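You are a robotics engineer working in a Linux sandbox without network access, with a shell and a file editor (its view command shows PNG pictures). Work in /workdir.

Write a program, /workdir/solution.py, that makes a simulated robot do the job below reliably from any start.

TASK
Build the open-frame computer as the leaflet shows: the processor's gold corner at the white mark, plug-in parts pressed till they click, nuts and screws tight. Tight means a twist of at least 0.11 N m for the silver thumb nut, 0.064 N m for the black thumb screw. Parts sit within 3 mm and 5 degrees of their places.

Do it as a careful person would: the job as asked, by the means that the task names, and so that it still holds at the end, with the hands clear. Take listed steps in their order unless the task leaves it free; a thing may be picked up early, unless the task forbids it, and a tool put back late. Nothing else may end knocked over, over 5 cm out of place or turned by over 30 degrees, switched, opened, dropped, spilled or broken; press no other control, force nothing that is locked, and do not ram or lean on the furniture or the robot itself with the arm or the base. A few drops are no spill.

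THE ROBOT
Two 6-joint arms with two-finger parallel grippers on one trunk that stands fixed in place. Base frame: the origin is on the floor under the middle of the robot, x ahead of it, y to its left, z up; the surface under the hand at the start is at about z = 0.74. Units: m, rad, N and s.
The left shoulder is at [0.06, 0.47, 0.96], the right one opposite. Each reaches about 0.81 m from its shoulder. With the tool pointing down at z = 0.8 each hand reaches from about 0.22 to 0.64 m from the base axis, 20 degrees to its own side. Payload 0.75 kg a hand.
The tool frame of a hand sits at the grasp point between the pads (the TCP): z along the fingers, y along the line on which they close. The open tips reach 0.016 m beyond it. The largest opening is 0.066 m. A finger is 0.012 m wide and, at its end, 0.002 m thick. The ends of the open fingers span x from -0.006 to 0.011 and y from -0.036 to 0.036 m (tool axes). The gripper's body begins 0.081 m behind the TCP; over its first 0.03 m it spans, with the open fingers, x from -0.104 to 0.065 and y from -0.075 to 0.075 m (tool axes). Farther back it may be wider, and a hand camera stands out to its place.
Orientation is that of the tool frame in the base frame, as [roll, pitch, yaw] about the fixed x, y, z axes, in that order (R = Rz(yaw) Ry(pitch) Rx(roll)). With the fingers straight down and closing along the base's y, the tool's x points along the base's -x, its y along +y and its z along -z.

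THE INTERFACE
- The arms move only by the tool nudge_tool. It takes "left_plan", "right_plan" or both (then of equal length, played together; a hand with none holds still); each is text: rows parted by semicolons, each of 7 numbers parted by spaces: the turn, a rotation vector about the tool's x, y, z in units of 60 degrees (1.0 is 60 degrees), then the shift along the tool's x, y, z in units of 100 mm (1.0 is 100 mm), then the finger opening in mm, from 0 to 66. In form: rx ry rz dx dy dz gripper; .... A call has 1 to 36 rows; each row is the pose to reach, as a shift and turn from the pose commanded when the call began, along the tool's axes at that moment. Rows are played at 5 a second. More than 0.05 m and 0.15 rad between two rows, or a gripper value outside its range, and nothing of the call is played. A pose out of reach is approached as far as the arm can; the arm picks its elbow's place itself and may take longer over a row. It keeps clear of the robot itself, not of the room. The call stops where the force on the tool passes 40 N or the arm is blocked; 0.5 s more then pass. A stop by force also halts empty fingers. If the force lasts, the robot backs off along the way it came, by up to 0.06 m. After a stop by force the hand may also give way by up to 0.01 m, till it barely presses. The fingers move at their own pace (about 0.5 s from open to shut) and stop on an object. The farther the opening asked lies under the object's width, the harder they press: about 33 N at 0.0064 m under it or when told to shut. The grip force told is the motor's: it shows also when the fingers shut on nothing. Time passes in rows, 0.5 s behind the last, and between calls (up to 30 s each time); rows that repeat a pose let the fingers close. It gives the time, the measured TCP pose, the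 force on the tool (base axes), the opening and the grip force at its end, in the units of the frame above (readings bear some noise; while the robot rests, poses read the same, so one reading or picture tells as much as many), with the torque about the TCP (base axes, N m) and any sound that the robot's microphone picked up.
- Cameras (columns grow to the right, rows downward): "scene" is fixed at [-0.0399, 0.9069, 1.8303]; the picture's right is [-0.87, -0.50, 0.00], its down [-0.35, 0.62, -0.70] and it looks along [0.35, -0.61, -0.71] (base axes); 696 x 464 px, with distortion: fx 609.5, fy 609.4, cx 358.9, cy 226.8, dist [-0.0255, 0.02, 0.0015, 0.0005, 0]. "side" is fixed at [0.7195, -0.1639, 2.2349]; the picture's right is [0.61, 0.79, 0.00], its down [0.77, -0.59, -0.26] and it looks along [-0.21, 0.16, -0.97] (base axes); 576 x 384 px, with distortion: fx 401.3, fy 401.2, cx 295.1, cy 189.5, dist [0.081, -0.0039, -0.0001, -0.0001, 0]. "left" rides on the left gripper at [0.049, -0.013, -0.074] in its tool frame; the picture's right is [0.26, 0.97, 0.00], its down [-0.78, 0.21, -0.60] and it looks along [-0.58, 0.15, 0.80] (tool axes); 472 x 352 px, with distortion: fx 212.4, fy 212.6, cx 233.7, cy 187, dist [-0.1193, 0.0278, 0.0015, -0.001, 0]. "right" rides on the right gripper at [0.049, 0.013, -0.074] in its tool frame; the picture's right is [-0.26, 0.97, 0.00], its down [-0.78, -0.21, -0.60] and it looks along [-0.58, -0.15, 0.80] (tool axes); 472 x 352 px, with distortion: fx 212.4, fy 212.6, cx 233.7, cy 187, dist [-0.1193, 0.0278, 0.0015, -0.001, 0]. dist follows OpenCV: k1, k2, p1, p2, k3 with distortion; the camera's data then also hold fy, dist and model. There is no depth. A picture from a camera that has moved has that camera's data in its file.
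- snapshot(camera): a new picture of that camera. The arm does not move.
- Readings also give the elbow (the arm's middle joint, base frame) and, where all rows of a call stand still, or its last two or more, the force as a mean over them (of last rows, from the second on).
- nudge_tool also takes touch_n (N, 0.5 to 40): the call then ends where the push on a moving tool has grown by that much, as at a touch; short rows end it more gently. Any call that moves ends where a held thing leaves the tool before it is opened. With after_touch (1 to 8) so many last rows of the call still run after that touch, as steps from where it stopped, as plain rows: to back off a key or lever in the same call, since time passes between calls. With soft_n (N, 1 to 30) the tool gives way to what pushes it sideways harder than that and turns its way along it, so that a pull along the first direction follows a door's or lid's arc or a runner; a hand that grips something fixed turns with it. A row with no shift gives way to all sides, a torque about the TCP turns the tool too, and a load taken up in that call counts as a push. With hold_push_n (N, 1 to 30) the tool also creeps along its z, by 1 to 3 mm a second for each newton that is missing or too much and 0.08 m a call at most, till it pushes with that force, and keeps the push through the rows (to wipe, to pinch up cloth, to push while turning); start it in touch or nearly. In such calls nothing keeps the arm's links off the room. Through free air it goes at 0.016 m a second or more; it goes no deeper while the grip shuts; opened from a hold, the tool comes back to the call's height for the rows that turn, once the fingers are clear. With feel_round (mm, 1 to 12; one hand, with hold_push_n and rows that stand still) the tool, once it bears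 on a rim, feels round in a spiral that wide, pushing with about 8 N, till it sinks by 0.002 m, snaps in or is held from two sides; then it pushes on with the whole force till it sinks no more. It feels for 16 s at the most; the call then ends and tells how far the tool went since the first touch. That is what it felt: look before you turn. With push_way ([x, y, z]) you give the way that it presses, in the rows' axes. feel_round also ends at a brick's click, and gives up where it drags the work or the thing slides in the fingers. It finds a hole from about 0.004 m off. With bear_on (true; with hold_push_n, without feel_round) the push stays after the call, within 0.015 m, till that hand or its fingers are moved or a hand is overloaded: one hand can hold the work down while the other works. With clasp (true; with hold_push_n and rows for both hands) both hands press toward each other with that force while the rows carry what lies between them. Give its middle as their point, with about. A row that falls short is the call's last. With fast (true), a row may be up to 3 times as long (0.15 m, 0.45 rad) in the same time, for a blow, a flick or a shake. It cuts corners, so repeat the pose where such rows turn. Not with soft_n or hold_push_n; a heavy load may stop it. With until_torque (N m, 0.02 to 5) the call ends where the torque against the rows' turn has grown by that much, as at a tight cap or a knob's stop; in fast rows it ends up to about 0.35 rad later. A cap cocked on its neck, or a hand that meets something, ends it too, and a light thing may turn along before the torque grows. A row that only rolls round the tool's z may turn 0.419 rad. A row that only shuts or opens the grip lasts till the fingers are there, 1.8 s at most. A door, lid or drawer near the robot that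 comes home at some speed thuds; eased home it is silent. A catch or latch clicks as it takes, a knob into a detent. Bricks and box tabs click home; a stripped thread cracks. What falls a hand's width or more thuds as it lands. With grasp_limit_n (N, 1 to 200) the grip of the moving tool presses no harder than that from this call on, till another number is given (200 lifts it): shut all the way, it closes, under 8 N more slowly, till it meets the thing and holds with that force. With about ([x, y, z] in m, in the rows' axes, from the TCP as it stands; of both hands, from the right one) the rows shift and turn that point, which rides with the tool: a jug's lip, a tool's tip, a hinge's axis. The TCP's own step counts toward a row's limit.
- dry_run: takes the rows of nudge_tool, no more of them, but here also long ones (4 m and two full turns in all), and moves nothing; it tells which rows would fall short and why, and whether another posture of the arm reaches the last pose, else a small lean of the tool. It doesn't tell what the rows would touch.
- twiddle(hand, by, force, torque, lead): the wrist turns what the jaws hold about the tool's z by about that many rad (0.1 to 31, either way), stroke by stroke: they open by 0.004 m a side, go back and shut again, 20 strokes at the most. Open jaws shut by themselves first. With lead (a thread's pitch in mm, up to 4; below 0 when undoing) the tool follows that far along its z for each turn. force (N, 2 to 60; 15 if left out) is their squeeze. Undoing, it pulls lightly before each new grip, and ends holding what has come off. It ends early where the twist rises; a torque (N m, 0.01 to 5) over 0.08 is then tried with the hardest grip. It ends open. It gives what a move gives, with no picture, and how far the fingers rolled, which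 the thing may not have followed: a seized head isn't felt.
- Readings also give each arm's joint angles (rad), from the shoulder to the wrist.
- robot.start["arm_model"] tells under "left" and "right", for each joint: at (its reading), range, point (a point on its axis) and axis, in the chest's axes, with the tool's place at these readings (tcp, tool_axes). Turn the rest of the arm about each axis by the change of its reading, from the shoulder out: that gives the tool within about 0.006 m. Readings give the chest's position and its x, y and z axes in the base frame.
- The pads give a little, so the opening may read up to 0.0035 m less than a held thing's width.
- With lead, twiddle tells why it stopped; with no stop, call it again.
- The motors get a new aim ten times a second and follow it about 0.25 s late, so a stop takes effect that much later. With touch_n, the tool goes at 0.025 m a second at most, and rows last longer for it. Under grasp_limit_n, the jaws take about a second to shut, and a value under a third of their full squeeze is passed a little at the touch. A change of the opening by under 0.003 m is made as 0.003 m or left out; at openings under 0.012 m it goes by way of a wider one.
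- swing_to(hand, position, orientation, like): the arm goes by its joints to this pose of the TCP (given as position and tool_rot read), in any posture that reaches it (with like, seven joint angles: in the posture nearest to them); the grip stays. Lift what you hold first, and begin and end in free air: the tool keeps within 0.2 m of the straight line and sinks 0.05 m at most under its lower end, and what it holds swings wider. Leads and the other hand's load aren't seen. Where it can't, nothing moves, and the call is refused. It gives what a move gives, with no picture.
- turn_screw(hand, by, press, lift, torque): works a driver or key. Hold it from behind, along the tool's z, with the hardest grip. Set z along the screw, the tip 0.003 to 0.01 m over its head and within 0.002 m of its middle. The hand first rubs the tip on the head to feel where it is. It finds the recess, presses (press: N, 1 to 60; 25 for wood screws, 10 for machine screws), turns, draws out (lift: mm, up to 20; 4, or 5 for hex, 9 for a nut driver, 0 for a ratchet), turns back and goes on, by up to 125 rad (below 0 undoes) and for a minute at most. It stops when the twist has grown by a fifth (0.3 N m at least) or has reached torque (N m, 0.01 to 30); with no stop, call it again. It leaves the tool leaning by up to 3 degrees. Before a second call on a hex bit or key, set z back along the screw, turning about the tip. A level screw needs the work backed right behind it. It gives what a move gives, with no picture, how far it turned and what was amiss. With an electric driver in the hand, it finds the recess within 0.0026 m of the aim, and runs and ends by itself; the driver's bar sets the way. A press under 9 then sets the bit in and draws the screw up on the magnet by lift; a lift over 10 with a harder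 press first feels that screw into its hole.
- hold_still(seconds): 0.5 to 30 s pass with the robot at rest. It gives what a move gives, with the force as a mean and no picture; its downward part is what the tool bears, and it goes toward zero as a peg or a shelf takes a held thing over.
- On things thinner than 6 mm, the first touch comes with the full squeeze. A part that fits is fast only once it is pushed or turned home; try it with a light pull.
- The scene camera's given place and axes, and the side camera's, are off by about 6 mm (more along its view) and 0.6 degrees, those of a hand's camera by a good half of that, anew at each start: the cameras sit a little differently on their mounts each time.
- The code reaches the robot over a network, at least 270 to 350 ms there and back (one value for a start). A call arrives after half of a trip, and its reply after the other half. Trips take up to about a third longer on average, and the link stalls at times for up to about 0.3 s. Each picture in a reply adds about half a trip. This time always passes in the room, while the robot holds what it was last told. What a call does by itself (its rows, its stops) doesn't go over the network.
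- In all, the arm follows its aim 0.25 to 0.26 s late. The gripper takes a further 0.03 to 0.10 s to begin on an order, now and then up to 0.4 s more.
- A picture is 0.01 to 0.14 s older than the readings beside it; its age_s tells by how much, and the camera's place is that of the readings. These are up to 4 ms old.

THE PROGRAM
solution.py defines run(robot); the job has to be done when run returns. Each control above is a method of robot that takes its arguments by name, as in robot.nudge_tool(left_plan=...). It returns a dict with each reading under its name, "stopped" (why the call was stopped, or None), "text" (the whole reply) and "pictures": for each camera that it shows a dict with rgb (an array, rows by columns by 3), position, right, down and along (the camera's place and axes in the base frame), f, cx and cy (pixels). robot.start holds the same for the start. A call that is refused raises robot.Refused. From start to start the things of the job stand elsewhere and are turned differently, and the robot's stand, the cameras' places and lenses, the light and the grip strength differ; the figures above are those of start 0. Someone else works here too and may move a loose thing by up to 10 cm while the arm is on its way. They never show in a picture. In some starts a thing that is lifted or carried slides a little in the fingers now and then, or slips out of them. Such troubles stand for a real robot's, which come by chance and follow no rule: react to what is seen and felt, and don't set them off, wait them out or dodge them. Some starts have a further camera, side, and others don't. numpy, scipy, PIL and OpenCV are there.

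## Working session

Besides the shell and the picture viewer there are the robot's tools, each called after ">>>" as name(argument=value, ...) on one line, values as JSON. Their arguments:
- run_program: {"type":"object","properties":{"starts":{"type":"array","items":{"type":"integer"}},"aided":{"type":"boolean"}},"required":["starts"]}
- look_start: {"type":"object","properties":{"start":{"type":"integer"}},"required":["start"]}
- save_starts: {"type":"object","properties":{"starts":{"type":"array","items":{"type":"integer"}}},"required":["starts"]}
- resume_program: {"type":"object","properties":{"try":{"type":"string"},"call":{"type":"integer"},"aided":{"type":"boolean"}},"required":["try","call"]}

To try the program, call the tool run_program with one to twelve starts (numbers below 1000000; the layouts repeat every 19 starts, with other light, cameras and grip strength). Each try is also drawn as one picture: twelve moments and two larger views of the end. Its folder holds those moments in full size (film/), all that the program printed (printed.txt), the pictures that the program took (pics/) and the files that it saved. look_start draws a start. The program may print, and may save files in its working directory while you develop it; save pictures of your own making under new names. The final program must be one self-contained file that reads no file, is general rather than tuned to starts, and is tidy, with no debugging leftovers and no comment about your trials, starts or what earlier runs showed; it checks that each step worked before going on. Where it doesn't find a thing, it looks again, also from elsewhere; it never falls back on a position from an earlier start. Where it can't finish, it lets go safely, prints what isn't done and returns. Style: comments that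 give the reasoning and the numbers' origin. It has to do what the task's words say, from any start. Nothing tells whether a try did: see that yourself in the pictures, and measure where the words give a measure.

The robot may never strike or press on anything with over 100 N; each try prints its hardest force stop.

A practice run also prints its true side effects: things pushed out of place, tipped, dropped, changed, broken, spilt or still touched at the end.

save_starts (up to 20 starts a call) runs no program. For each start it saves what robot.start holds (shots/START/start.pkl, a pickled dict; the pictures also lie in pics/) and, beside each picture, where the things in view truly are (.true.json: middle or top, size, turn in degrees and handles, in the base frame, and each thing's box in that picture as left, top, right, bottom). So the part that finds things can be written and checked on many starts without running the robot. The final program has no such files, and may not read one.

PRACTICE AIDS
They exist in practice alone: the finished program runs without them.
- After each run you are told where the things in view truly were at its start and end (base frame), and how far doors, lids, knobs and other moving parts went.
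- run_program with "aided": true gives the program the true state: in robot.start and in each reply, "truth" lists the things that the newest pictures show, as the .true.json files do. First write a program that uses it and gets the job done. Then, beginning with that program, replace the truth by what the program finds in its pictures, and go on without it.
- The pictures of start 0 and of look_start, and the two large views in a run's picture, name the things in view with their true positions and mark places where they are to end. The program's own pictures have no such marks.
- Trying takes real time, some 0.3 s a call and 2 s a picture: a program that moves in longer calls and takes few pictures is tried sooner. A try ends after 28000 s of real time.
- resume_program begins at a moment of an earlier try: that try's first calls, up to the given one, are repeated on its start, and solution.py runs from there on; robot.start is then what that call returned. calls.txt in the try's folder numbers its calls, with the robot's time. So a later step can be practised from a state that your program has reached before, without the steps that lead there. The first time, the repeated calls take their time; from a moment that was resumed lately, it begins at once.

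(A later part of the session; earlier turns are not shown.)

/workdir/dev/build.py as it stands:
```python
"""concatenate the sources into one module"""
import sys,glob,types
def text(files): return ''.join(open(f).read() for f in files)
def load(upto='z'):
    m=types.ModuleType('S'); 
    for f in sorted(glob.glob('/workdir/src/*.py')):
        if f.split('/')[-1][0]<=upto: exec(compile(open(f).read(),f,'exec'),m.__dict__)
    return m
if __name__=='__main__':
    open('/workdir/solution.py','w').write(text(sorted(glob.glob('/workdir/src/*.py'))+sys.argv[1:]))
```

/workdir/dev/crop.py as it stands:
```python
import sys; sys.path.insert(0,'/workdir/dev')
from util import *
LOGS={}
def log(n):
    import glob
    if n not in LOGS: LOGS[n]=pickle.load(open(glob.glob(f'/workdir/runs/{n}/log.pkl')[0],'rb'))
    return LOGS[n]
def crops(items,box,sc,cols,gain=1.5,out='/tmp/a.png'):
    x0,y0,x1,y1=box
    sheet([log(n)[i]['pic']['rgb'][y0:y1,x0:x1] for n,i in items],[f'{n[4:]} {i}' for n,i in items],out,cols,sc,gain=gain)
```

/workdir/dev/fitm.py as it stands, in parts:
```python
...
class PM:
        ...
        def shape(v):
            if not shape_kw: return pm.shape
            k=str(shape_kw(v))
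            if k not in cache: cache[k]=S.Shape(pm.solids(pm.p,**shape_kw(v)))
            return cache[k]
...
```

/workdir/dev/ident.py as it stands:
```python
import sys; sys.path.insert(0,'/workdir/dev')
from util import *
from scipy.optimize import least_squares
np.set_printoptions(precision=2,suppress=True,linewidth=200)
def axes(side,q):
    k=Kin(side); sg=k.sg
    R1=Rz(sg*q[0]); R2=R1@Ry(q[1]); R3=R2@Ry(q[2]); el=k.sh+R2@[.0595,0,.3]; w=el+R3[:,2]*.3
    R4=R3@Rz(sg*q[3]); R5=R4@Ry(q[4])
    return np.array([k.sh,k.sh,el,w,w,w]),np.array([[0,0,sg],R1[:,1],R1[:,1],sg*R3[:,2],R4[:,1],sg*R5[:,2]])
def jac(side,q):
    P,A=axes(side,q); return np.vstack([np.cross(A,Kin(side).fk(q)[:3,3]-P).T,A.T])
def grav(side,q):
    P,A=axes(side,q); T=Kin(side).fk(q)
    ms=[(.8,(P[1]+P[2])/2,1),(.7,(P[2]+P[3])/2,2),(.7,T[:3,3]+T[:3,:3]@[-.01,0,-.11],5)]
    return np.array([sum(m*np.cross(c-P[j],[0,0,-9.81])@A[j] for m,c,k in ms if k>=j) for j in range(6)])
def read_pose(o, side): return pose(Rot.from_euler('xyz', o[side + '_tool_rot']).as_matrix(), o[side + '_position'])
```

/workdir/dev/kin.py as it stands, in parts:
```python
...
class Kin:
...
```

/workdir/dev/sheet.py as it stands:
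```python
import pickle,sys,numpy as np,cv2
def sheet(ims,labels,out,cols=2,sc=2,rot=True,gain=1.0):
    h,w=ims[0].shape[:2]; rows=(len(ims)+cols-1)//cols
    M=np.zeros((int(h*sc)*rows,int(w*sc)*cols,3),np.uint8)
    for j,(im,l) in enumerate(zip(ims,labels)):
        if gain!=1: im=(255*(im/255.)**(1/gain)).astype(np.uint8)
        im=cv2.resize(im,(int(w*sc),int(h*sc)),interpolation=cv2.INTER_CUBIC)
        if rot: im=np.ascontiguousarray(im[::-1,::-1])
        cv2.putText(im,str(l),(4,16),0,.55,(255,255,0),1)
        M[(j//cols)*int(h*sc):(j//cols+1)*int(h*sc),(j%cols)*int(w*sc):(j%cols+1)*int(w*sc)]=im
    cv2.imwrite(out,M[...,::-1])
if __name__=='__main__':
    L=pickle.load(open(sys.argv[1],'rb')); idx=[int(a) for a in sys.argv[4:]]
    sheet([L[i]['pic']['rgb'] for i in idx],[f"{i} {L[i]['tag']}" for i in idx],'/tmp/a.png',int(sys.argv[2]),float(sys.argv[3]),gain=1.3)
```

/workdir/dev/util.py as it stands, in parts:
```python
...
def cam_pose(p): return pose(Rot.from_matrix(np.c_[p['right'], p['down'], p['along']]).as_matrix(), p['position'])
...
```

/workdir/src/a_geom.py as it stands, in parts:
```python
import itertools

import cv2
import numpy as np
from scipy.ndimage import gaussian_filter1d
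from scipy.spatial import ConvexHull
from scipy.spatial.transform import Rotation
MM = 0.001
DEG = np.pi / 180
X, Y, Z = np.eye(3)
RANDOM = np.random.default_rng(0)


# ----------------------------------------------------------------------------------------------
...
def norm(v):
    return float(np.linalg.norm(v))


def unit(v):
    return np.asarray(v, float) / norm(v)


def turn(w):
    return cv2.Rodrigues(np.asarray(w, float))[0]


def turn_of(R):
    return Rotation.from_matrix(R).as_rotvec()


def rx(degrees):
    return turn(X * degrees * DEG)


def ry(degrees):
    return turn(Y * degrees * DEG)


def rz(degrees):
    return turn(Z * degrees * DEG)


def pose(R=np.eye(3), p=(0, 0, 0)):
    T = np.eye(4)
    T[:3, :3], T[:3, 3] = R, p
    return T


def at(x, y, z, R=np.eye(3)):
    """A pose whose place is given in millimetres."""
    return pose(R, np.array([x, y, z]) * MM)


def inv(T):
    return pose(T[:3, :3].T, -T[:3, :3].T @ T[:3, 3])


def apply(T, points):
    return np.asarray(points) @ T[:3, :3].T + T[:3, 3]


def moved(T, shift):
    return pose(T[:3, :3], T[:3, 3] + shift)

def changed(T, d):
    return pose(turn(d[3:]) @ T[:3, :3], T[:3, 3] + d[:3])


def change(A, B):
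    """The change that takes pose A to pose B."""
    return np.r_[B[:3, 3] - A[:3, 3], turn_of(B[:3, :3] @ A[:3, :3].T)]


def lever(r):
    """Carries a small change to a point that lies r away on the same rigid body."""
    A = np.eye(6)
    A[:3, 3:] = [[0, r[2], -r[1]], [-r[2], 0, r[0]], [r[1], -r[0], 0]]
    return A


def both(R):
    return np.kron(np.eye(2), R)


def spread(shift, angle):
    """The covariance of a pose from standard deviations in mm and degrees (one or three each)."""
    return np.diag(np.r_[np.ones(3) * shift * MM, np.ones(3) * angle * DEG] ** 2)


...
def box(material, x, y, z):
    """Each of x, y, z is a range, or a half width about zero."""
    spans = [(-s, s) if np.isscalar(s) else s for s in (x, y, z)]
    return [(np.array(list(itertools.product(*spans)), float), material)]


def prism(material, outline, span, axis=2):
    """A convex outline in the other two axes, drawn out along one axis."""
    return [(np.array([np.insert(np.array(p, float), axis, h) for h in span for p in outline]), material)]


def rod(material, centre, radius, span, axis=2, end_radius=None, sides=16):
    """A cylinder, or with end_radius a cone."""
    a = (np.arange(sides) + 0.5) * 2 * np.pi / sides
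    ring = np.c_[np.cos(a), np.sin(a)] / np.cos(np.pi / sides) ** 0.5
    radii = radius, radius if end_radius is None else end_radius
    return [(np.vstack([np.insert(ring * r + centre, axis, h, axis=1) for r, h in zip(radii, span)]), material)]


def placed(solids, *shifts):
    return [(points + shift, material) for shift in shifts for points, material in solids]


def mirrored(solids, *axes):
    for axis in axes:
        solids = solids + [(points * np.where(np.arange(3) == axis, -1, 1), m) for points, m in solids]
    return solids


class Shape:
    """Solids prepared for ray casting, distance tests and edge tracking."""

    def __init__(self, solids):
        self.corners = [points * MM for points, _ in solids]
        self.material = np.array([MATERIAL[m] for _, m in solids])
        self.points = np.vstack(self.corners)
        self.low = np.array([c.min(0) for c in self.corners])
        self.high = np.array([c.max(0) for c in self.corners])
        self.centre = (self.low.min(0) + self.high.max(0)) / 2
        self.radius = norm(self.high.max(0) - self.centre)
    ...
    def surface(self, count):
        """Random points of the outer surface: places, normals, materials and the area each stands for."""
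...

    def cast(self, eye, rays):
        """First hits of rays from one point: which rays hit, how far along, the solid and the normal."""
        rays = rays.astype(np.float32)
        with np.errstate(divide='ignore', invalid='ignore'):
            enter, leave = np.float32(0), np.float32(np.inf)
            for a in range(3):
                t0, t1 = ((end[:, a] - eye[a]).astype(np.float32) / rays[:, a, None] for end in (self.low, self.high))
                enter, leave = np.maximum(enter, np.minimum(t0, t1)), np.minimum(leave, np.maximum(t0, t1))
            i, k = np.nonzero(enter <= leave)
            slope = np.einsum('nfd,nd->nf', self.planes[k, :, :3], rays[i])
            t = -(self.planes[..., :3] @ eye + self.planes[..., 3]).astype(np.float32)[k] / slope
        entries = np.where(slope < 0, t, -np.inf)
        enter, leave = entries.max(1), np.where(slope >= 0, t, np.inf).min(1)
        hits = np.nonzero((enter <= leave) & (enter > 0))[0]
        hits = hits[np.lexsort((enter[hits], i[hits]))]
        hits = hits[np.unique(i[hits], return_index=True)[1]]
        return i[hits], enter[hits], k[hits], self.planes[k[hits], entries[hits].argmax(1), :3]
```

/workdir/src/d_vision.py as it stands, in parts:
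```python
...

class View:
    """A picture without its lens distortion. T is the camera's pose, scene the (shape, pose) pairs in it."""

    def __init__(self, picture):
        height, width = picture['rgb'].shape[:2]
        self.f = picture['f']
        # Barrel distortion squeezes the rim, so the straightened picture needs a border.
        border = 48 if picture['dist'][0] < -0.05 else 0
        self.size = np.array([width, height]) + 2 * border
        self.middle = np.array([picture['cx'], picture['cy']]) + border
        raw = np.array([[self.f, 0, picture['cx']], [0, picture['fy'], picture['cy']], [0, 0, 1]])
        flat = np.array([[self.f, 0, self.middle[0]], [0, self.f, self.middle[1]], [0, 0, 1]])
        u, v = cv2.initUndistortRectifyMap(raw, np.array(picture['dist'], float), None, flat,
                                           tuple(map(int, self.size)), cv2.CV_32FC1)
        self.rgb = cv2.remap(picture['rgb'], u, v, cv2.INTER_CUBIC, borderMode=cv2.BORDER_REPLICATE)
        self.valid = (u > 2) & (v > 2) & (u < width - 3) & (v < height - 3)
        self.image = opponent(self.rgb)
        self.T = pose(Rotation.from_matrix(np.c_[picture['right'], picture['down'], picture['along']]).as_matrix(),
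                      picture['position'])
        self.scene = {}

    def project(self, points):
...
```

View /tmp/a.png

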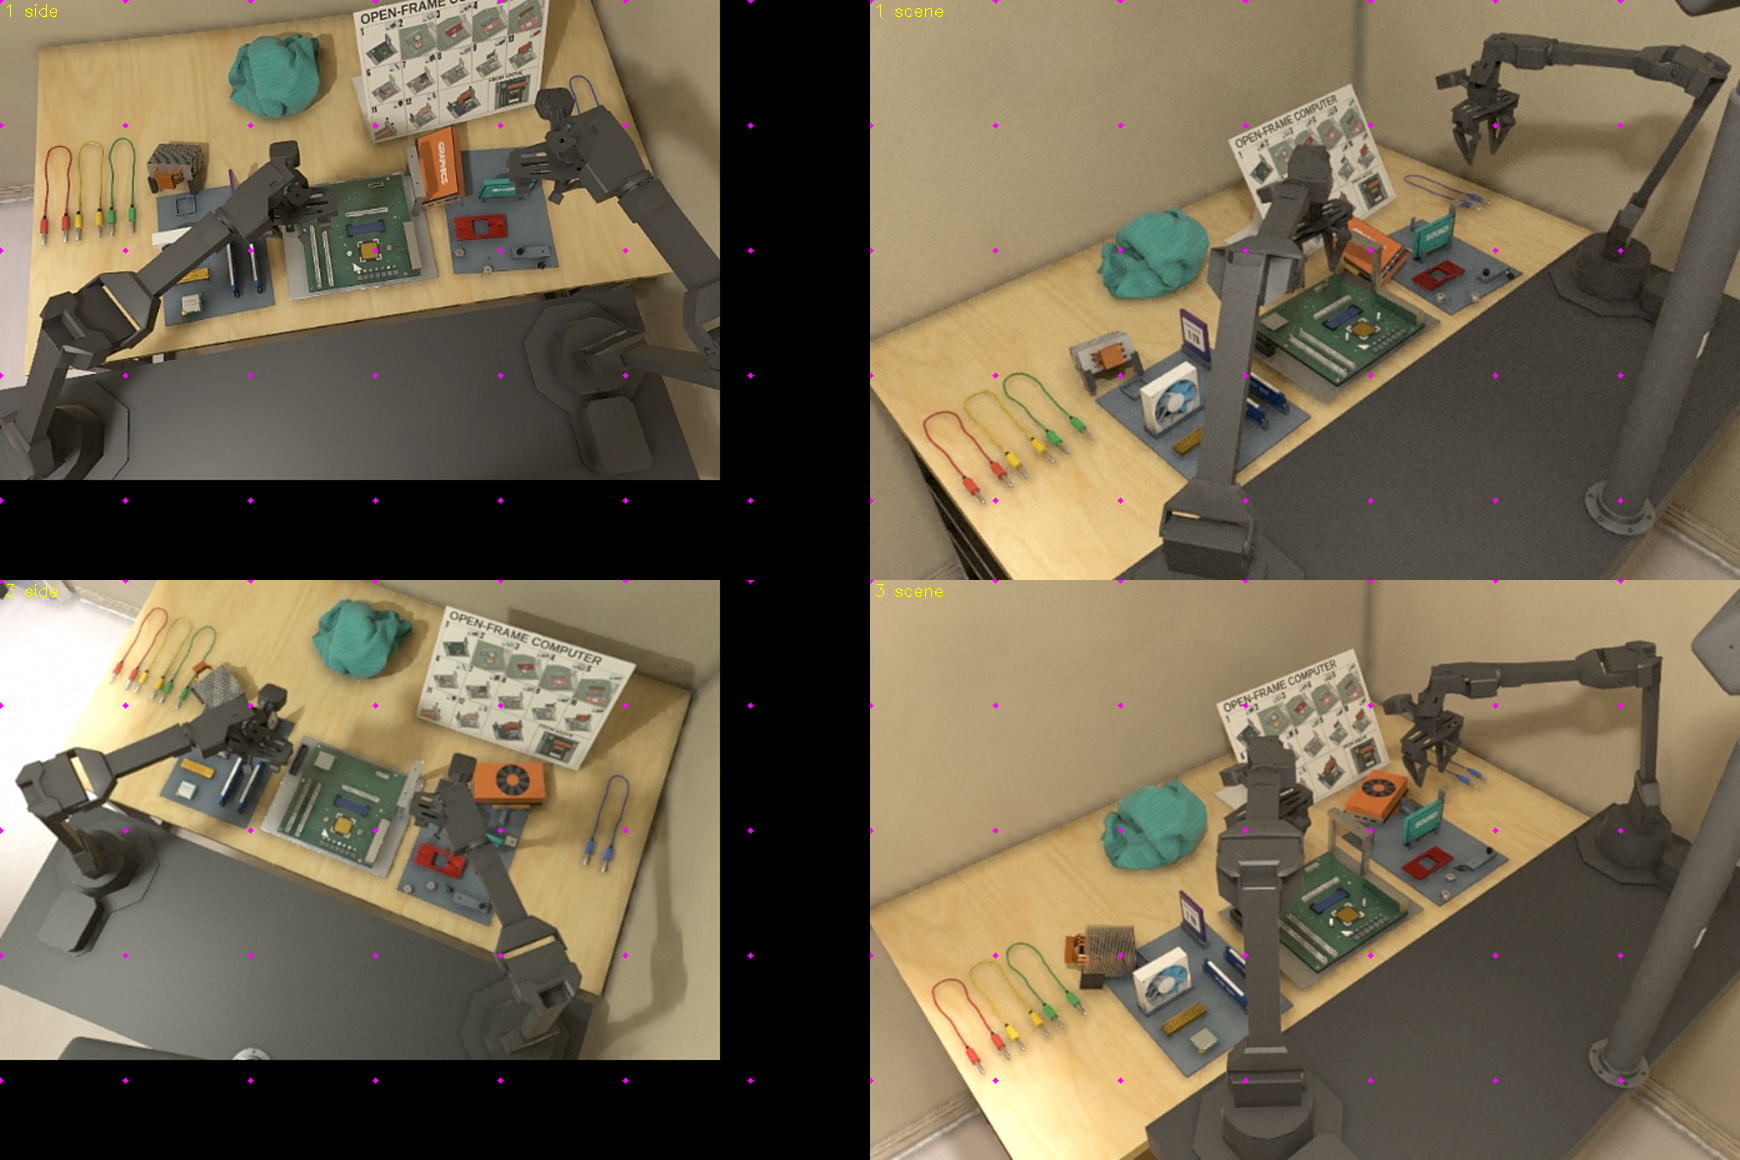

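```bash
cd /workdir; python3 - <<'E'
import sys; sys.path.insert(0,'dev')
from util import *
def ray(p,u):
    K=np.array([[p['f'],0,p['cx']],[0,p['fy'],p['cy']],[0,0,1]]); x=cv2.undistortPoints(np.array([[u]],float)/1.25,K,np.array(p['dist'],float))[0,0]
    T=cam_pose(p); return T[:3,3],unit(T[:3,:3]@[*x,1])
def tri(*R):
    A=sum(np.eye(3)-np.outer(d,d) for o,d in R); b=sum((np.eye(3)-np.outer(d,d))@o for o,d in R); return np.linalg.solve(A,b)
def pl(r,z): return r[0]+r[1]*(z-r[0][2])/r[1][2]
st=pickle.load(open('shots/3/start.pkl','rb')); a,b=st['pictures']['side'],st['pictures']['scene']
print(tri(ray(a,(446,26)),ray(b,(347,123))),tri(ray(a,(635,84)),ray(b,(484,69))),tri(ray(a,(578,188)),ray(b,(520,178))),pl(ray(a,(416,142)),.745),pl(ray(a,(578,188)),.745))
print('cloth',[pl(ray(a,u),.77) for u in [(311,55),(411,48),(360,20),(360,98)]])
print('wall',pl(ray(a,(693,110)),.74),pl(ray(a,(603,412)),.74))
print('plate',tri(ray(a,(602,415)),ray(b,(870,265))),[pl(ray(a,u),.83) for u in [(150,250),(480,378)]],[pl(ray(b,u),.83) for u in [(276,548),(700,255)]],[pl(ray(b,u),.80) for u in [(276,548),(700,255)]],[pl(ray(a,u),.80) for u in [(150,250),(480,378)]])
print('cables',[pl(ray(a,u),.745) for u in [(166,120),(215,45),(115,98),(588,283),(620,195)]])
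st=pickle.load(open('shots/1/start.pkl','rb')); a,b=st['pictures']['side'],st['pictures']['scene']
print(tri(ray(a,(353,13)),ray(b,(358,139))),pl(ray(a,(370,143)),.745),pl(ray(a,(541,107)),.745))
print('plate',[pl(ray(a,u),.83) for u in [(150,365),(520,302)]],[pl(ray(b,u),.83) for u in [(272,579),(700,247)]])
print('cables',[pl(ray(a,u),.745) for u in [(133,232),(122,138),(44,245)]])
E
```

```text
[ 0.862 -0.006  0.996] [ 0.88  -0.434  0.985] [ 0.731 -0.437  0.733] [ 0.685 -0.024  0.745] [ 0.718 -0.438  0.745]
cloth [array([0.798, 0.312, 0.77 ]), array([0.914, 0.08 , 0.77 ]), array([0.941, 0.234, 0.77 ]), array([0.733, 0.149, 0.77 ])]
wall [ 1.027 -0.64   0.74 ] [ 0.229 -0.644  0.74 ]
plate [ 0.073 -0.635  0.828] [array([0.17 , 0.429, 0.83 ]), array([ 0.183, -0.356,  0.83 ])] [array([0.192, 0.621, 0.83 ]), array([ 0.184, -0.399,  0.83 ])] [array([0.209, 0.615, 0.8  ]), array([ 0.202, -0.436,  0.8  ])] [array([0.174, 0.442, 0.8  ]), array([ 0.187, -0.36 ,  0.8  ])]
cables [array([0.5  , 0.585, 0.745]), array([0.741, 0.564, 0.745]), array([0.505, 0.731, 0.745]), array([ 0.498, -0.53 ,  0.745]), array([ 0.738, -0.537,  0.745])]
[ 0.771 -0.137  1.016] [ 0.627 -0.152  0.745] [ 0.657 -0.577  0.745]
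plate [array([0.175, 0.34 , 0.83 ]), array([ 0.181, -0.38 ,  0.83 ])] [array([0.167, 0.511, 0.83 ]), array([ 0.2  , -0.557,  0.83 ])]
cables [array([0.486, 0.404, 0.745]), array([0.728, 0.425, 0.745]), array([0.485, 0.589, 0.745])]
```

```bash
cd /workdir; df -h . | tail -1; mkdir -p dev/old; cp src/*.py dev/old/; python3 - <<'E'
s=open('src/a_geom.py').read()
s=s.replace('''import itertools

import cv2
import numpy as np
from scipy.ndimage import gaussian_filter1d
''','''import functools
import itertools

import cv2
import numpy as np
from scipy.ndimage import gaussian_filter1d, map_coordinates
''')
s=s.replace('''RANDOM = np.random.default_rng(0)
''','''RANDOM = np.random.default_rng(0)
TABLE = 0.74
''')
a=s.index('def turn(w):'); b=s.index('def changed(T, d):')
s=s[:a]+'''def turn(w):
    return Rotation.from_rotvec(np.array(w, float)).as_matrix()


def turn_of(R):
    return Rotation.from_matrix(R).as_rotvec()


def spin(axis, angle):
    """Rotation matrices about a coordinate axis, for one angle or an array of them."""
    R = np.zeros(np.shape(angle) + (3, 3))
    i, j = (axis + 1) % 3, (axis + 2) % 3
    R[..., axis, axis] = 1
    R[..., i, i] = R[..., j, j] = np.cos(angle)
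    R[..., j, i], R[..., i, j] = np.sin(angle), -np.sin(angle)
    return R


def rx(degrees):
    return spin(0, degrees * DEG)


def ry(degrees):
    return spin(1, degrees * DEG)


def rz(degrees):
    return spin(2, degrees * DEG)


def pose(R=np.eye(3), p=(0, 0, 0)):
    T = np.zeros(np.broadcast_shapes(np.shape(R)[:-2], np.shape(p)[:-1]) + (4, 4))
    T[..., :3, :3], T[..., :3, 3], T[..., 3, 3] = R, p, 1
    return T


def at(x, y, z, R=np.eye(3)):
    """A pose whose place is given in millimetres."""
    return pose(R, np.array([x, y, z]) * MM)


def inv(T):
    back = T[..., :3, :3].swapaxes(-1, -2)
    return pose(back, -(back @ T[..., :3, 3:])[..., 0])


def apply(T, points):
    """One point or several, carried by one pose or by each of several."""
    turned = np.asarray(points) @ T[..., :3, :3].swapaxes(-1, -2)
    return turned + (T[..., :3, 3] if np.ndim(points) == 1 else T[..., None, :3, 3])


def moved(T, shift):
    return pose(T[..., :3, :3], T[..., :3, 3] + shift)


def turned(T, w, centre):
    """The pose after a turn about a point."""
    return pose(turn(w), centre) @ moved(T, -np.asarray(centre))


'''+s[b:]
s=s.replace("return pose(turn(d[3:]) @ T[:3, :3], T[:3, 3] + d[:3])","return pose(turn(d[..., 3:]) @ T[..., :3, :3], T[..., :3, 3] + d[..., :3])")
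s=s.replace('''class Shape:
    """Solids prepared for ray casting, distance tests and edge tracking."""
''','''def fence(material, x, y, wall, z):
    """Four walls round a pocket of these half widths."""
    return mirrored(box(material, (x, x + wall), y + wall, z), 0) + mirrored(box(material, x, (y, y + wall), z), 1)


def thinned(points, spacing):
    return points[np.unique(np.floor(points / spacing + 0.37).astype(int), axis=0, return_index=True)[1]]


class Shape:
    """Solids prepared for ray casting, distance tests and edge tracking."""
    REACH, GRID = 30 * MM, 2.5 * MM  # of the table of distances
''')
s=s.replace('''    def cast(self, eye, rays):''','''    @functools.cached_property
    def field(self):
        """The same distances on a grid, for testing many poses at once."""
        low, high = self.low.min(0) - self.REACH, self.high.max(0) + self.REACH
        grid = max(self.GRID, self.radius / 100)
        axes = [np.arange(a, b + grid, grid, dtype=np.float32) for a, b in zip(low, high)]
        field = np.full([len(a) for a in axes], self.REACH, np.float32)
        for planes, a, b in zip(self.planes, self.low - self.REACH, self.high + self.REACH):
            window = tuple(slice(*np.searchsorted(axes[k], [a[k], b[k]])) for k in range(3))
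            x, y, z = np.ix_(*(axis[w] for axis, w in zip(axes, window)))
            outside = functools.reduce(np.maximum, (p[0] * x + p[1] * y + p[3] + p[2] * z
                                                    for p in np.unique(planes, axis=0)))
            np.minimum(field[window], outside, out=field[window])
        return field, low, grid

    def gap(self, points):
        field, low, grid = self.field
        cells = (points.reshape(-1, 3) - low) / grid
        return map_coordinates(field, cells.T, order=1, cval=self.REACH).reshape(points.shape[:-1])

    def cloud(self, spacing):
        """Points on the corners, edges and faces, about that far apart."""
        return thinned(np.vstack([self.points, self.edge_point, self.surface(4000)[0]]), spacing)

    def cast(self, eye, rays):''')
open('src/a_geom.py','w').write(s)
E
cat > src/c_parts.py <<'E'
# ----------------------------------------------------------------------------------------------
# The things. Sizes (mm) are measured from close pictures. Each is drawn as it stands in the
# finished computer: x away from the robot, the cards' rail toward -y, the origin at its foot.
# ----------------------------------------------------------------------------------------------

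def slot(length, inner, outer, top):
    """A white slot along y."""
    return fence('white', inner, length - 2, outer - inner, (18.7, top)) + box('grey', inner, length - 2, (18.7, 20.7))


def crosswise(solids):
    return [(points[:, [1, 0, 2]], material) for points, material in solids]


def bracket(y):
    """A card's metal end plate, and the tab on it whose screw hole lies at y."""
    return placed(box('metal', (-2, 18.5), (-10.9, 11.9), (104.5, 106)) + box('metal', (-2, 18.5), (11.9, 12.9), (8, 106))
                  + rod('black', (8, 0), 2.7, (104.4, 106.1), sides=12), (0, y, 0))


def fan_housing(sides=24):
    """A square with a round hole, cut into convex pieces."""
    a = np.arange(sides + 1) * 2 * np.pi / sides
    way = np.c_[np.cos(a), np.sin(a)]
    inner, outer = way * 43.1 + (0, 46), way / np.abs(way).max(1, keepdims=True) * 46 + (0, 46)
    return sum((prism('white', [*inner[k:k + 2], *outer[k:k + 2]], (-12.5, 12.5), axis=0) for k in range(sides)), [])


def cradle(thickness):
    """Two posts that hold a card upright."""
    return box('mat', (-7.2, -4.5), 6, (6, 43)) + box('mat', (thickness + 1, thickness + 4), 6, (6, 43))


# The frame's origin lies on the table under the middle of the processor's socket.
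FRAME = Shape(
    box('metal', (-78.9, 183), (-139.8, 184.4), (0, 8.8)) + box('board', (-69.2, 173), (-101.4, 141.5), (10.4, 18.7))
    + box('grey', 23.5, 23.5, (18.7, 21.2)) + box('gold', 17.8, 17.8, (21.2, 21.4))
    + mirrored(box('white', (20.7, 23.6), (11.7, 23.6), (21.2, 24)) + box('white', (11.7, 20.7), (20.7, 23.6), (21.2, 24)), 0, 1)
    + mirrored(rod('metal', (0, 44), 5.4, (18.7, 23.6)) + rod('metal', (0, 44), 1.9, (23, 36.7), sides=12), 1)
    + prism('white', [(-39, 39), (-21.1, 39), (-39, 21.1)], (18.7, 18.9))
    + placed(rod('white', (-43.9, 30), 2.8, (18.7, 23.8), sides=12) + box('grey', (-62.7, -52.7), (25, 35.1), (18.7, 23.8)),
             *[(0, -13 * k, 0) for k in range(7)])
    + placed(box('blue', 11.1, 39.6, (18.7, 21.3))
             + mirrored(box('black', 14.4, (41.2, 43.3), (18.7, 24.7))
                        + mirrored(box('black', (11.5, 14.4), (30, 41.2), (18.7, 24.7)), 0), 1), (53, 0, 0))
    + placed(slot(48, 2.8, 4.3, 25.8), (90, -8, 0)) + placed(slot(16.1, 2.8, 4.3, 25.8), (153, -39.8, 0))
    + placed(crosswise(slot(69.3, 2, 4.5, 24.7)) + mirrored(box('white', (67.2, 69.8), 1.2, (18.7, 33.9)), 0),
             (5, 92.2, 0), (5, 118.2, 0))
    + box('metal', (114.6, 155.1), (85.2, 125.2), (18.7, 23.3)) + box('metal', (-62, 44.9), (-102.7, -81.6), (18.7, 45.6))
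    + placed(fence('black', 36.3, 4.7, 3.6, (9, 29.4)), (115, 166.1, 0))
    + box('metal', (67, 183), (-128.5, -106.7), (111.3, 123))
    + placed(box('metal', 5.7, 6.5, (9, 111.3)), (74, -117.6, 0), (176.8, -117.6, 0))
    + placed(rod('black', (0, -116.6), 2, (123, 123.1), sides=12), (98, 0, 0), (160.5, 0, 0))
    + placed(rod('white', (0, 0), 3.4, (18.7, 19.2), sides=12), *itertools.product((-62.8, 69.8, 166.7), (-69.8, 135.1), [0])))

LEFT_TRAY = Shape(
    box('mat', 150, 115, (0, 6)) + placed(box('mat', 12, 12, (6, 14)), (-115, 55, 0))
    + placed(fence('mat', 13.8, 47.6, 2.2, (6, 17.2)), (10, 50, 0)) + placed(fence('mat', 17.8, 18.5, 2, (6, 13)), (114.5, 50, 0))
    + placed(fence('mat', 36.5, 4.8, 2, (6, 26.4)), (100, -75, 0))
    + placed(fence('mat', 68.8, 1.8, 1.8, (6, 15.2)), (-50, -40, 0), (-50, -88, 0)))

RIGHT_TRAY = Shape(
    box('mat', 150, 115, (0, 6)) + placed(box('mat', 11.8, 34.8, (6, 17)), (-115.8, -55, 0))
    + placed(rod('mat', (0, 0), 1.6, (6, 13.5), sides=8), (-120, 85, 0), (-120, 35, 0))
    + placed(box('mat', 16, 30, (6, 14)), (-50, 45, 0))
    + placed(cradle(12.6), (20.1, -59.8, 0), (20.1, 25.5, 0)) + placed(cradle(33.9), (90.6, -56.9, 0), (90.6, 82.8, 0)))

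PROCESSOR = Shape(
    box('board', 20, 20, (0, 2.3)) + prism('metal', [(17, 17), (17, -17), (-17, -17), (-17, 11), (-11, 17)], (2, 5))
    + prism('gold', [(-19.7, 19.7), (-19.7, 9), (-9, 19.7)], (1, 2.4)))

SOCKET_FRAME = Shape(mirrored(box('red', (18, 27), 55, (0, 6)), 0)
                     + mirrored(box('red', 18, (18, 55), (0, 6)) + rod('black', (0, 44), 2.2, (5, 6.1), sides=12), 1))

NUT = Shape(rod('metal', (0, 0), 9, (3, 14)) + rod('metal', (0, 0), 6, (0, 3), end_radius=9)
            + rod('black', (0, 0), 2.2, (-0.1, 14.1), sides=12))

SHIELD = Shape(box('gold', 11, 40, (0, 5)) + placed(box('gold', 1.2, 40, (5, 13)), *[(4.9 * k, 0, 0) for k in range(-2, 3)]))

MEMORY = Shape(box('board', 66.6, 0.8, (0, 35.5)) + box('navy', 62.2, 3.3, (8.4, 39.5)) + box('white', 50.6, 3.2, (39.5, 39.7)))

COOLER = Shape(
    box('fins', 22, 46, (34, 119)) + box('grey', 22, 46, (119, 120.5)) + box('copper', 17, 17, (0, 12))
    + placed(mirrored(rod('copper', (0, 26), 3, (120.5, 122), sides=12) + rod('copper', (0, 26), 2.8, (22.6, 34), sides=8)
                      + prism('copper', [(14, 12), (15.2, 10.5), (28.8, 22.6), (23.2, 24.6)], (-2.8, 2.8), axis=0), 1),
             (-11, 0, 0), (0, 0, 0), (11, 0, 0))
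    + mirrored(box('black', (-51, -12), (46.5, 49.5), (28, 63)) + box('black', (-51, -22), (36, 46.5), (28, 31))
               + box('black', (-51, -49), (39, 46.5), (31, 63)), 1))

FAN = Shape(fan_housing() + rod('white', (0, 46), 16.9, (-11.3, 12.5), axis=0) + rod('sky', (0, 46), 42, (-6.2, 2.5), axis=0))

SOUND_CARD = Shape(bracket(-76.8) + box('teal', (-2.1, -0.8), (-63, 48), (17, 81)) + box('black', 0.8, (-64, 48), (8.6, 81))
                   + box('teal', (0.8, 12.6), (-62.6, 48), (17, 81)) + box('gold', 0.85, 12.5, (0, 8.6)))

GRAPHICS_CARD = Shape(
    bracket(-108.6) + box('orange', (-2.5, -0.8), (-90.6, 75), (16.3, 105.1)) + box('black', 0.8, (-95.7, 75.5), (8.6, 106))
    + box('orange', (0.8, 33.9), (-94.8, 75.5), (12.6, 106)) + box('gold', 0.85, 45, (0, 8.6))
    + rod('grey', (-1.2, 59.6), 39.9, (30, 34), axis=0, sides=24) + rod('orange', (-1.2, 59.6), 15.6, (30, 34.2), axis=0))

SCREW = Shape(rod('black', (0, 0), 7, (13, 23)) + rod('black', (0, 0), 4, (10, 13), sides=12)
              + rod('metal', (0, 0), 2, (0, 10), sides=12))

DISK = Shape(box('purple', 35, 3.5, (0, 100)) + box('white', 27.6, 3.6, (37.2, 88.5)))

# Two bystanders that are tall enough to be in the way: an A3 sheet that leans back by 30 degrees, and a cloth.
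LEAFLET = Shape(prism('white', [(0, 0), (148, 257), (152, 255), (150, 0)], (-212, 212), axis=1))
CLOTH = Shape(rod('teal', (0, 0), 105, (0, 45)) + rod('teal', (0, 0), 105, (45, 90), end_radius=60))

# In the base frame: the table, and the plate that the arms stand on with their two pedestals.
TABLE_TOP = Shape(box('wood', (200, 1050), 800, (700, 740)))
STAND = Shape(box('hand', (-50, 188), 640, (740, 832))
              + mirrored(rod('hand', (60, 470), 110, (832, 850)) + rod('hand', (60, 470), 65, (850, 990)), 1))

# The hand in its tool frame; the finger is drawn shut, on the +y side.
FINGER = ([(np.array([(-1.1, 0, 16), (9.3, 0, 16), (-1.1, 0.2, 16), (9.3, 0.2, 16), (-22.9, 6, -45), (26.5, 6, -45),
                      (20.6, 28.7, -45), (-19, 28.7, -45)]), 'hand')]
          + rod('hand', (16.7, -51.4), 11.5, (6.1, 24.7), axis=1) + box('hand', (-23, 22), (6.5, 25), (-72, -45)))
PAD = box('hand', (-6, 10), (0, 3), (8, 16))
BODY = Shape(box('hand', (-20, 25), 77, (-98, -72)) + box('hand', (25, 68), 30, (-100, -70))
             + box('hand', (-32, 17), 22, (-130, -82)) + box('hand', (-110, -32), 27, (-138, -95))
             + rod('hand', (0, 0), 33, (-230, -130), sides=8))


@functools.lru_cache(maxsize=8)
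def fingers(opening_mm):
    return Shape(mirrored(placed(FINGER, (0, opening_mm / 2, 0)), 1))


E
cat > src/e_filter.py <<'E'


# ----------------------------------------------------------------------------------------------
# One Kalman filter holds all that is uncertain: the arms' errors, the cameras' mounts and the
# things' poses. Errors that a part and its place share then cancel when the two are compared.
# ----------------------------------------------------------------------------------------------

class Estimate:
    """A pose or six plain numbers, with its rows in the filter."""

    def __init__(self, value, first, size):
        self.value, self.rows = value, slice(first, first + 6)
        self.J = np.eye(size)[self.rows]


class Filter:
    SIZE = 6 * 26

    def __init__(self):
        self.estimates, self.P = [], np.zeros((self.SIZE, self.SIZE))

    def new(self, value, cov):
        estimate = Estimate(value, 6 * len(self.estimates), self.SIZE)
        self.estimates.append(estimate)
        self.loosen(estimate, cov)
        return estimate

    def loosen(self, estimate, cov):
        self.P[estimate.rows, estimate.rows] += cov

    def redefine(self, estimate, value, J, cov):
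        """Gives an estimate a new value, whose error is J times the old errors plus fresh noise."""
        rows = J @ self.P
        own = rows @ J.T + cov
        self.P[estimate.rows], self.P[:, estimate.rows] = rows, rows.T
        self.P[estimate.rows, estimate.rows] = own
        estimate.value = value

    def doubt(self, J):
        return J @ self.P @ J.T

    def update(self, J, cov, d, info):
        """Something that depends on the errors by J, and had covariance cov, was corrected by d with this information."""
        gain = self.P @ J.T @ np.linalg.inv(cov)
        self.P -= gain @ (cov - np.linalg.inv(np.linalg.inv(cov) + info)) @ gain.T
        self.P = (self.P + self.P.T) / 2
        step = gain @ d
        for e in self.estimates:
            e.value = e.value + step[e.rows] if e.value.ndim == 1 else changed(e.value, step[e.rows])
E
python3 - <<'E'
import sys; sys.path.insert(0,'/workdir/dev')
import build,time
t=time.time(); S=build.load('e'); print(time.time()-t)
for n in 'FRAME LEFT_TRAY COOLER GRAPHICS_CARD STAND LEAFLET FAN NUT'.split():
    t=time.time(); f=getattr(S,n).field; print(n,f[0].shape,f[0].nbytes>>20,round(time.time()-t,2),len(getattr(S,n).cloud(.008)))
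E
```

```text
/dev/vda        252G  1.7G   80G   3% /
2.6518161296844482
FRAME (130, 155, 75) 5 0.11 3203
LEFT_TRAY (145, 118, 36) 2 0.02 2039
COOLER (55, 65, 74) 1 0.02 718
GRAPHICS_CARD (40, 103, 68) 1 0.01 719
STAND (46, 204, 48) 1 0.01 4636
LEAFLET (83, 188, 124) 7 0.12 3066
FAN (35, 62, 62) 0 0.02 496
NUT (33, 33, 31) 0 0.01 26
```

```bash
cd /workdir; cat > src/f_arm.py <<'E'


# ----------------------------------------------------------------------------------------------
# An arm: its kinematics, where its hand truly is, and how to make its soft joints go somewhere.
# ----------------------------------------------------------------------------------------------

class Arm:
    # From robot.start['arm_model']: the upper arm is 0.3 m long with a 0.0595 m crank, the forearm
    # 0.3 m, and the TCP lies 0.2 m beyond the wrist. The joints are waist, shoulder, elbow, forearm
    # roll, wrist bend and wrist roll.
    UPPER, CRANK, FORE, HAND = np.hypot(0.0595, 0.3), np.arctan2(0.0595, 0.3), 0.3, 0.2
    # Their ranges, less a margin; the elbow and the wrist are also kept from going straight.
    LOW = np.array([-1.9, -1.7, 0.5, -2.95, 0.25, -2.95])
    HIGH = np.array([1.9, 1.15, 2.9, 2.95, 2.1, 2.95])
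    # Measured on the joints (rad): how far each gives for 1 N m, and the half width of its friction.
    # The signs let the joints' shares of a wobble largely cancel at the hand.
    GIVE = np.array([9, 7, 9, 25, 22, 55]) * 1e-3
    FRICTION = np.array([8, 18, -18, -10, 10, -10]) * 1e-3

    def __init__(self, robot, side, belief):
        self.robot, self.side, self.belief = robot, side, belief
        self.sign = 1 if side == 'left' else -1
        self.shoulder = np.array([0.06, 0.47 * self.sign, 0.96])
        self.held, self.reply = None, robot.start
        self.q = self.ik(self.reading())
        self.width = self.opening = robot.start[side + '_width']
        # The readings are off mainly by a steady angle at each joint; the rest changes with the posture.
        self.offsets = belief.new(np.zeros(6), np.diag((np.array([1.2, 1.2, 1.2, 2.5, 1.8, 2.5]) * DEG) ** 2))
        self.rest = belief.new(np.zeros(6), REST)
        self.mount = belief.new(inv(self.reading()) @ camera_pose(robot.start['pictures'][side]), spread(3, 0.4))
        self.bias = np.zeros(6)
        self.command = self.fk(self.q - self.sag(self.q))

    def links(self, q):
        """For joint angles: the turns of the waist, the forearm, the rolled forearm and the tool; the elbow, the wrist."""
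        q = np.moveaxis(q, -1, 0)
        waist = spin(2, q[0])
        fore = waist @ spin(1, q[1] + q[2])
        rolled = fore @ spin(2, q[3])
        elbow = self.shoulder + (waist @ spin(1, q[1] + self.CRANK))[..., 2] * self.UPPER
        return waist, fore, rolled, rolled @ spin(1, q[4]) @ spin(2, q[5]), elbow, elbow + fore[..., 2] * self.FORE

    def fk(self, q):
        *_, tool, _, wrist = self.links(q)
        return pose(tool, wrist + tool[..., 2] * self.HAND)

    def ik(self, T):
        """The elbow-up posture; a pose out of reach gets a straight elbow, which is outside LOW."""
        w = T[..., :3, 3] - T[..., :3, 2] * self.HAND - self.shoulder
        bend = np.arccos(np.clip(((w ** 2).sum(-1) - self.UPPER ** 2 - self.FORE ** 2) / (2 * self.UPPER * self.FORE), -1, 1))
        heading = np.arctan2(w[..., 1], w[..., 0])
        lean = (np.arctan2(np.hypot(w[..., 0], w[..., 1]), w[..., 2])
                - np.arctan2(self.FORE * np.sin(bend), self.UPPER + self.FORE * np.cos(bend)))
        M = (spin(2, heading) @ spin(1, lean + bend)).swapaxes(-1, -2) @ T[..., :3, :3]
        return np.stack([heading, lean - self.CRANK, bend + self.CRANK, np.arctan2(M[..., 1, 2], M[..., 0, 2]),
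                         np.arccos(np.clip(M[..., 2, 2], -1, 1)), np.arctan2(M[..., 2, 1], -M[..., 2, 0])], -1)

    def jacobian(self, q):
        waist, fore, rolled, tool, elbow, wrist = self.links(q)
        axes = np.array([Z, waist[:, 1], waist[:, 1], fore[:, 2], rolled[:, 1], tool[:, 2]])
        levers = wrist + tool[:, 2] * self.HAND - [self.shoulder, self.shoulder, elbow, wrist, wrist, wrist]
        return np.vstack([np.cross(axes, levers).T, axes.T])

    def leeway(self, q):
        return np.minimum(q - self.LOW, self.HIGH - q).min(-1)

    def reading(self):
        return pose(Rotation.from_euler('xyz', self.reply[self.side + '_tool_rot']).as_matrix(),
                    self.reply[self.side + '_position'])

    def hand_at(self, q):
        """Where the hand truly is when the joints read q."""
        return changed(self.fk(q + self.offsets.value), self.rest.value)

    def joints_for(self, hand):
        return self.ik(changed(hand, -self.rest.value)) - self.offsets.value

    @property
    def hand(self):
        return self.hand_at(self.q)

    @property
    def J(self):
        """How the hand's true pose depends on the filter's errors."""
        return self.jacobian(self.q) @ self.offsets.J + self.rest.J

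    def carried(self, estimate):
        """The same for something that rides with the hand."""
        R = self.hand[:3, :3]
        return lever(R @ estimate.value[:3, 3]) @ self.J + both(R) @ estimate.J

    def take(self, reply):
        """Takes in new readings. The unsteady part of the error is a new one after some 0.15 m or 0.6 rad."""
        before, self.reply = self.fk(self.q), reply
        self.q, self.width = self.ik(self.reading()), reply[self.side + '_width']
        step = change(before, self.reading())
        kept = np.exp(-norm(step[:3]) / 0.15 - norm(step[3:]) / 0.6)
        self.belief.redefine(self.rest, self.rest.value * kept, self.rest.J * kept, REST * (1 - kept ** 2))
        if self.held:
            self.belief.loosen(self.held.estimate, spread(0.5, 0.7) * (1 - kept))

    def sag(self, q):
        """How far the joints rest beyond their command, under the weight of the arm and of what it holds."""
        waist, *_, tool, elbow, wrist = self.links(q)
        hand = wrist + tool[:, 2] * 0.09
        # Masses (kg) and the give under them are fitted to the rest positions across the workspace.
        reach = [np.cross(centre - joint, -Z) @ waist[:, 1] * 9.81 * mass for mass, centre, joint in (
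            (0.8, (self.shoulder + elbow) / 2, self.shoulder), (0.7, (elbow + wrist) / 2, self.shoulder),
            (0.7, hand, self.shoulder), (0.7, (elbow + wrist) / 2, elbow), (0.7, hand, elbow))]
        sag = self.bias + [0, 3e-3 * sum(reach[:3]), 3.4e-3 * sum(reach[3:]), 0, 0, 0]
        if self.held:
            weight = -Z * 9.81 * self.held.part.mass
            arm = tool @ apply(self.held.estimate.value, self.held.part.centre)
            sag = sag + self.GIVE * (self.jacobian(q).T @ np.r_[weight, np.cross(arm, weight)])
        return sag

    def play(self, joints, opening=None, **options):
        """Sends commanded joint angles as rows, 36 to a call."""
        self.opening = self.opening if opening is None else opening
        poses = self.fk(np.array(joints))
        for first in range(0, len(poses), 36):
            steps = inv(self.command) @ poses[first:first + 36]
            rows = np.c_[turn_of(steps[:, :3, :3]) / (60 * DEG), steps[:, :3, 3] / 0.1, [self.opening / MM] * len(steps)]
            plan = '; '.join(' '.join(f'{number:.6f}' for number in row) for row in rows)
            self.take(self.robot.nudge_tool(**{self.side + '_plan': plan}, **options))
            self.command = self.command @ steps[-1]
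            if self.reply['stopped']:
                self.command = self.reading()
                return False
        return True
E
cat >> src/d_vision.py <<'E'
E
python3 - <<'E'
s=open('/workdir/src/d_vision.py').read()
s=s.replace('''class View:
''','''def camera_pose(picture):
    axes = np.c_[picture['right'], picture['down'], picture['along']]
    return pose(Rotation.from_matrix(axes).as_matrix(), picture['position'])


class View:
''')
s=s.replace('''        self.T = pose(Rotation.from_matrix(np.c_[picture['right'], picture['down'], picture['along']]).as_matrix(),
                      picture['position'])
        self.scene = {}
''','''        self.T, self.scene = camera_pose(picture), {}
''')
open('/workdir/src/d_vision.py','w').write(s)
s=open('/workdir/src/e_filter.py').read()
s=s.replace('''class Estimate:''','''REST = spread(0.8, 0.25)  # the part of a hand's error that its joints' steady offsets leave over
FIT = spread(0.15, 0.15)  # what the shapes' own errors add to every fit


class Estimate:''')
open('/workdir/src/e_filter.py','w').write(s)
E
python3 - <<'E'
import sys; sys.path.insert(0,'/workdir/dev')
from ident import *
# sag check incl. wrist joints, from all logs with cmd
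import glob
from crop import log
for n in ['004_start10','005_start4','005_start13','005_start9','006_start13']:
  for side in ('left','right'):
    k=Kin(side); A=[];B=[]
    for l in log(n):
        if l['side']!=side or 'cmd' not in l: continue
        a,b=k.ik(l['cmd']),k.ik(l['T'])
        if a is None or np.abs(a-b).max()>.1 or np.abs(a-b).max()==0: continue
        A.append(grav(side,b)); B.append((b-a)*1000)
    A=np.array(A);B=np.array(B)
    if len(A)>8: print(n,side,len(A),'slope',np.array([np.polyfit(A[:,j],B[:,j],1) for j in (1,2,3,4)]).ravel(), 'sdg',A.std(0)[1:5])
E
```

```text
004_start10 left 22 slope [  2.51 -16.01 -12.34  31.22 -15.84  11.76  19.73   2.75] sdg [1.55 0.33 0.17 0.12]
004_start10 right 23 slope [  4.03 -24.07 -12.95  30.67 -12.56   1.75  -1.98   6.53] sdg [1.43 0.3  0.13 0.13]
005_start4 left 20 slope [  0.51  -5.73  11.25 -28.28 -16.32  13.34  -2.34   2.07] sdg [1.61 0.57 0.16 0.18]
005_start4 right 21 slope [  4.5  -25.89   2.1  -17.1   10.53   2.08 -21.44   9.45] sdg [1.31 0.72 0.14 0.19]
005_start13 left 19 slope [  0.97  -5.39  13.17 -38.91   6.26  14.35 -17.1    5.03] sdg [1.77 0.61 0.17 0.18]
005_start13 right 25 slope [  1.06 -13.68  10.51 -27.7    5.22  13.28 -23.13   5.65] sdg [1.33 0.65 0.14 0.17]
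005_start9 left 19 slope [  1.28 -13.09  10.52 -31.3  -34.34   6.83 -34.95   7.79] sdg [1.72 0.61 0.17 0.18]
005_start9 right 25 slope [  4.75 -29.62   5.45 -19.86  40.91  17.2  -15.05  11.2 ] sdg [1.37 0.63 0.14 0.17]
006_start13 left 12 slope [-1.22 -5.99  2.06  6.97  7.77 -2.89 12.99  2.89] sdg [0. 0. 0. 0.]<stdin>:15: RankWarning: Polyfit may be poorly conditioned
<stdin>:15: RankWarning: Polyfit may be poorly conditioned
<stdin>:15: RankWarning: Polyfit may be poorly conditioned
<stdin>:15: RankWarning: Polyfit may be poorly conditioned
```

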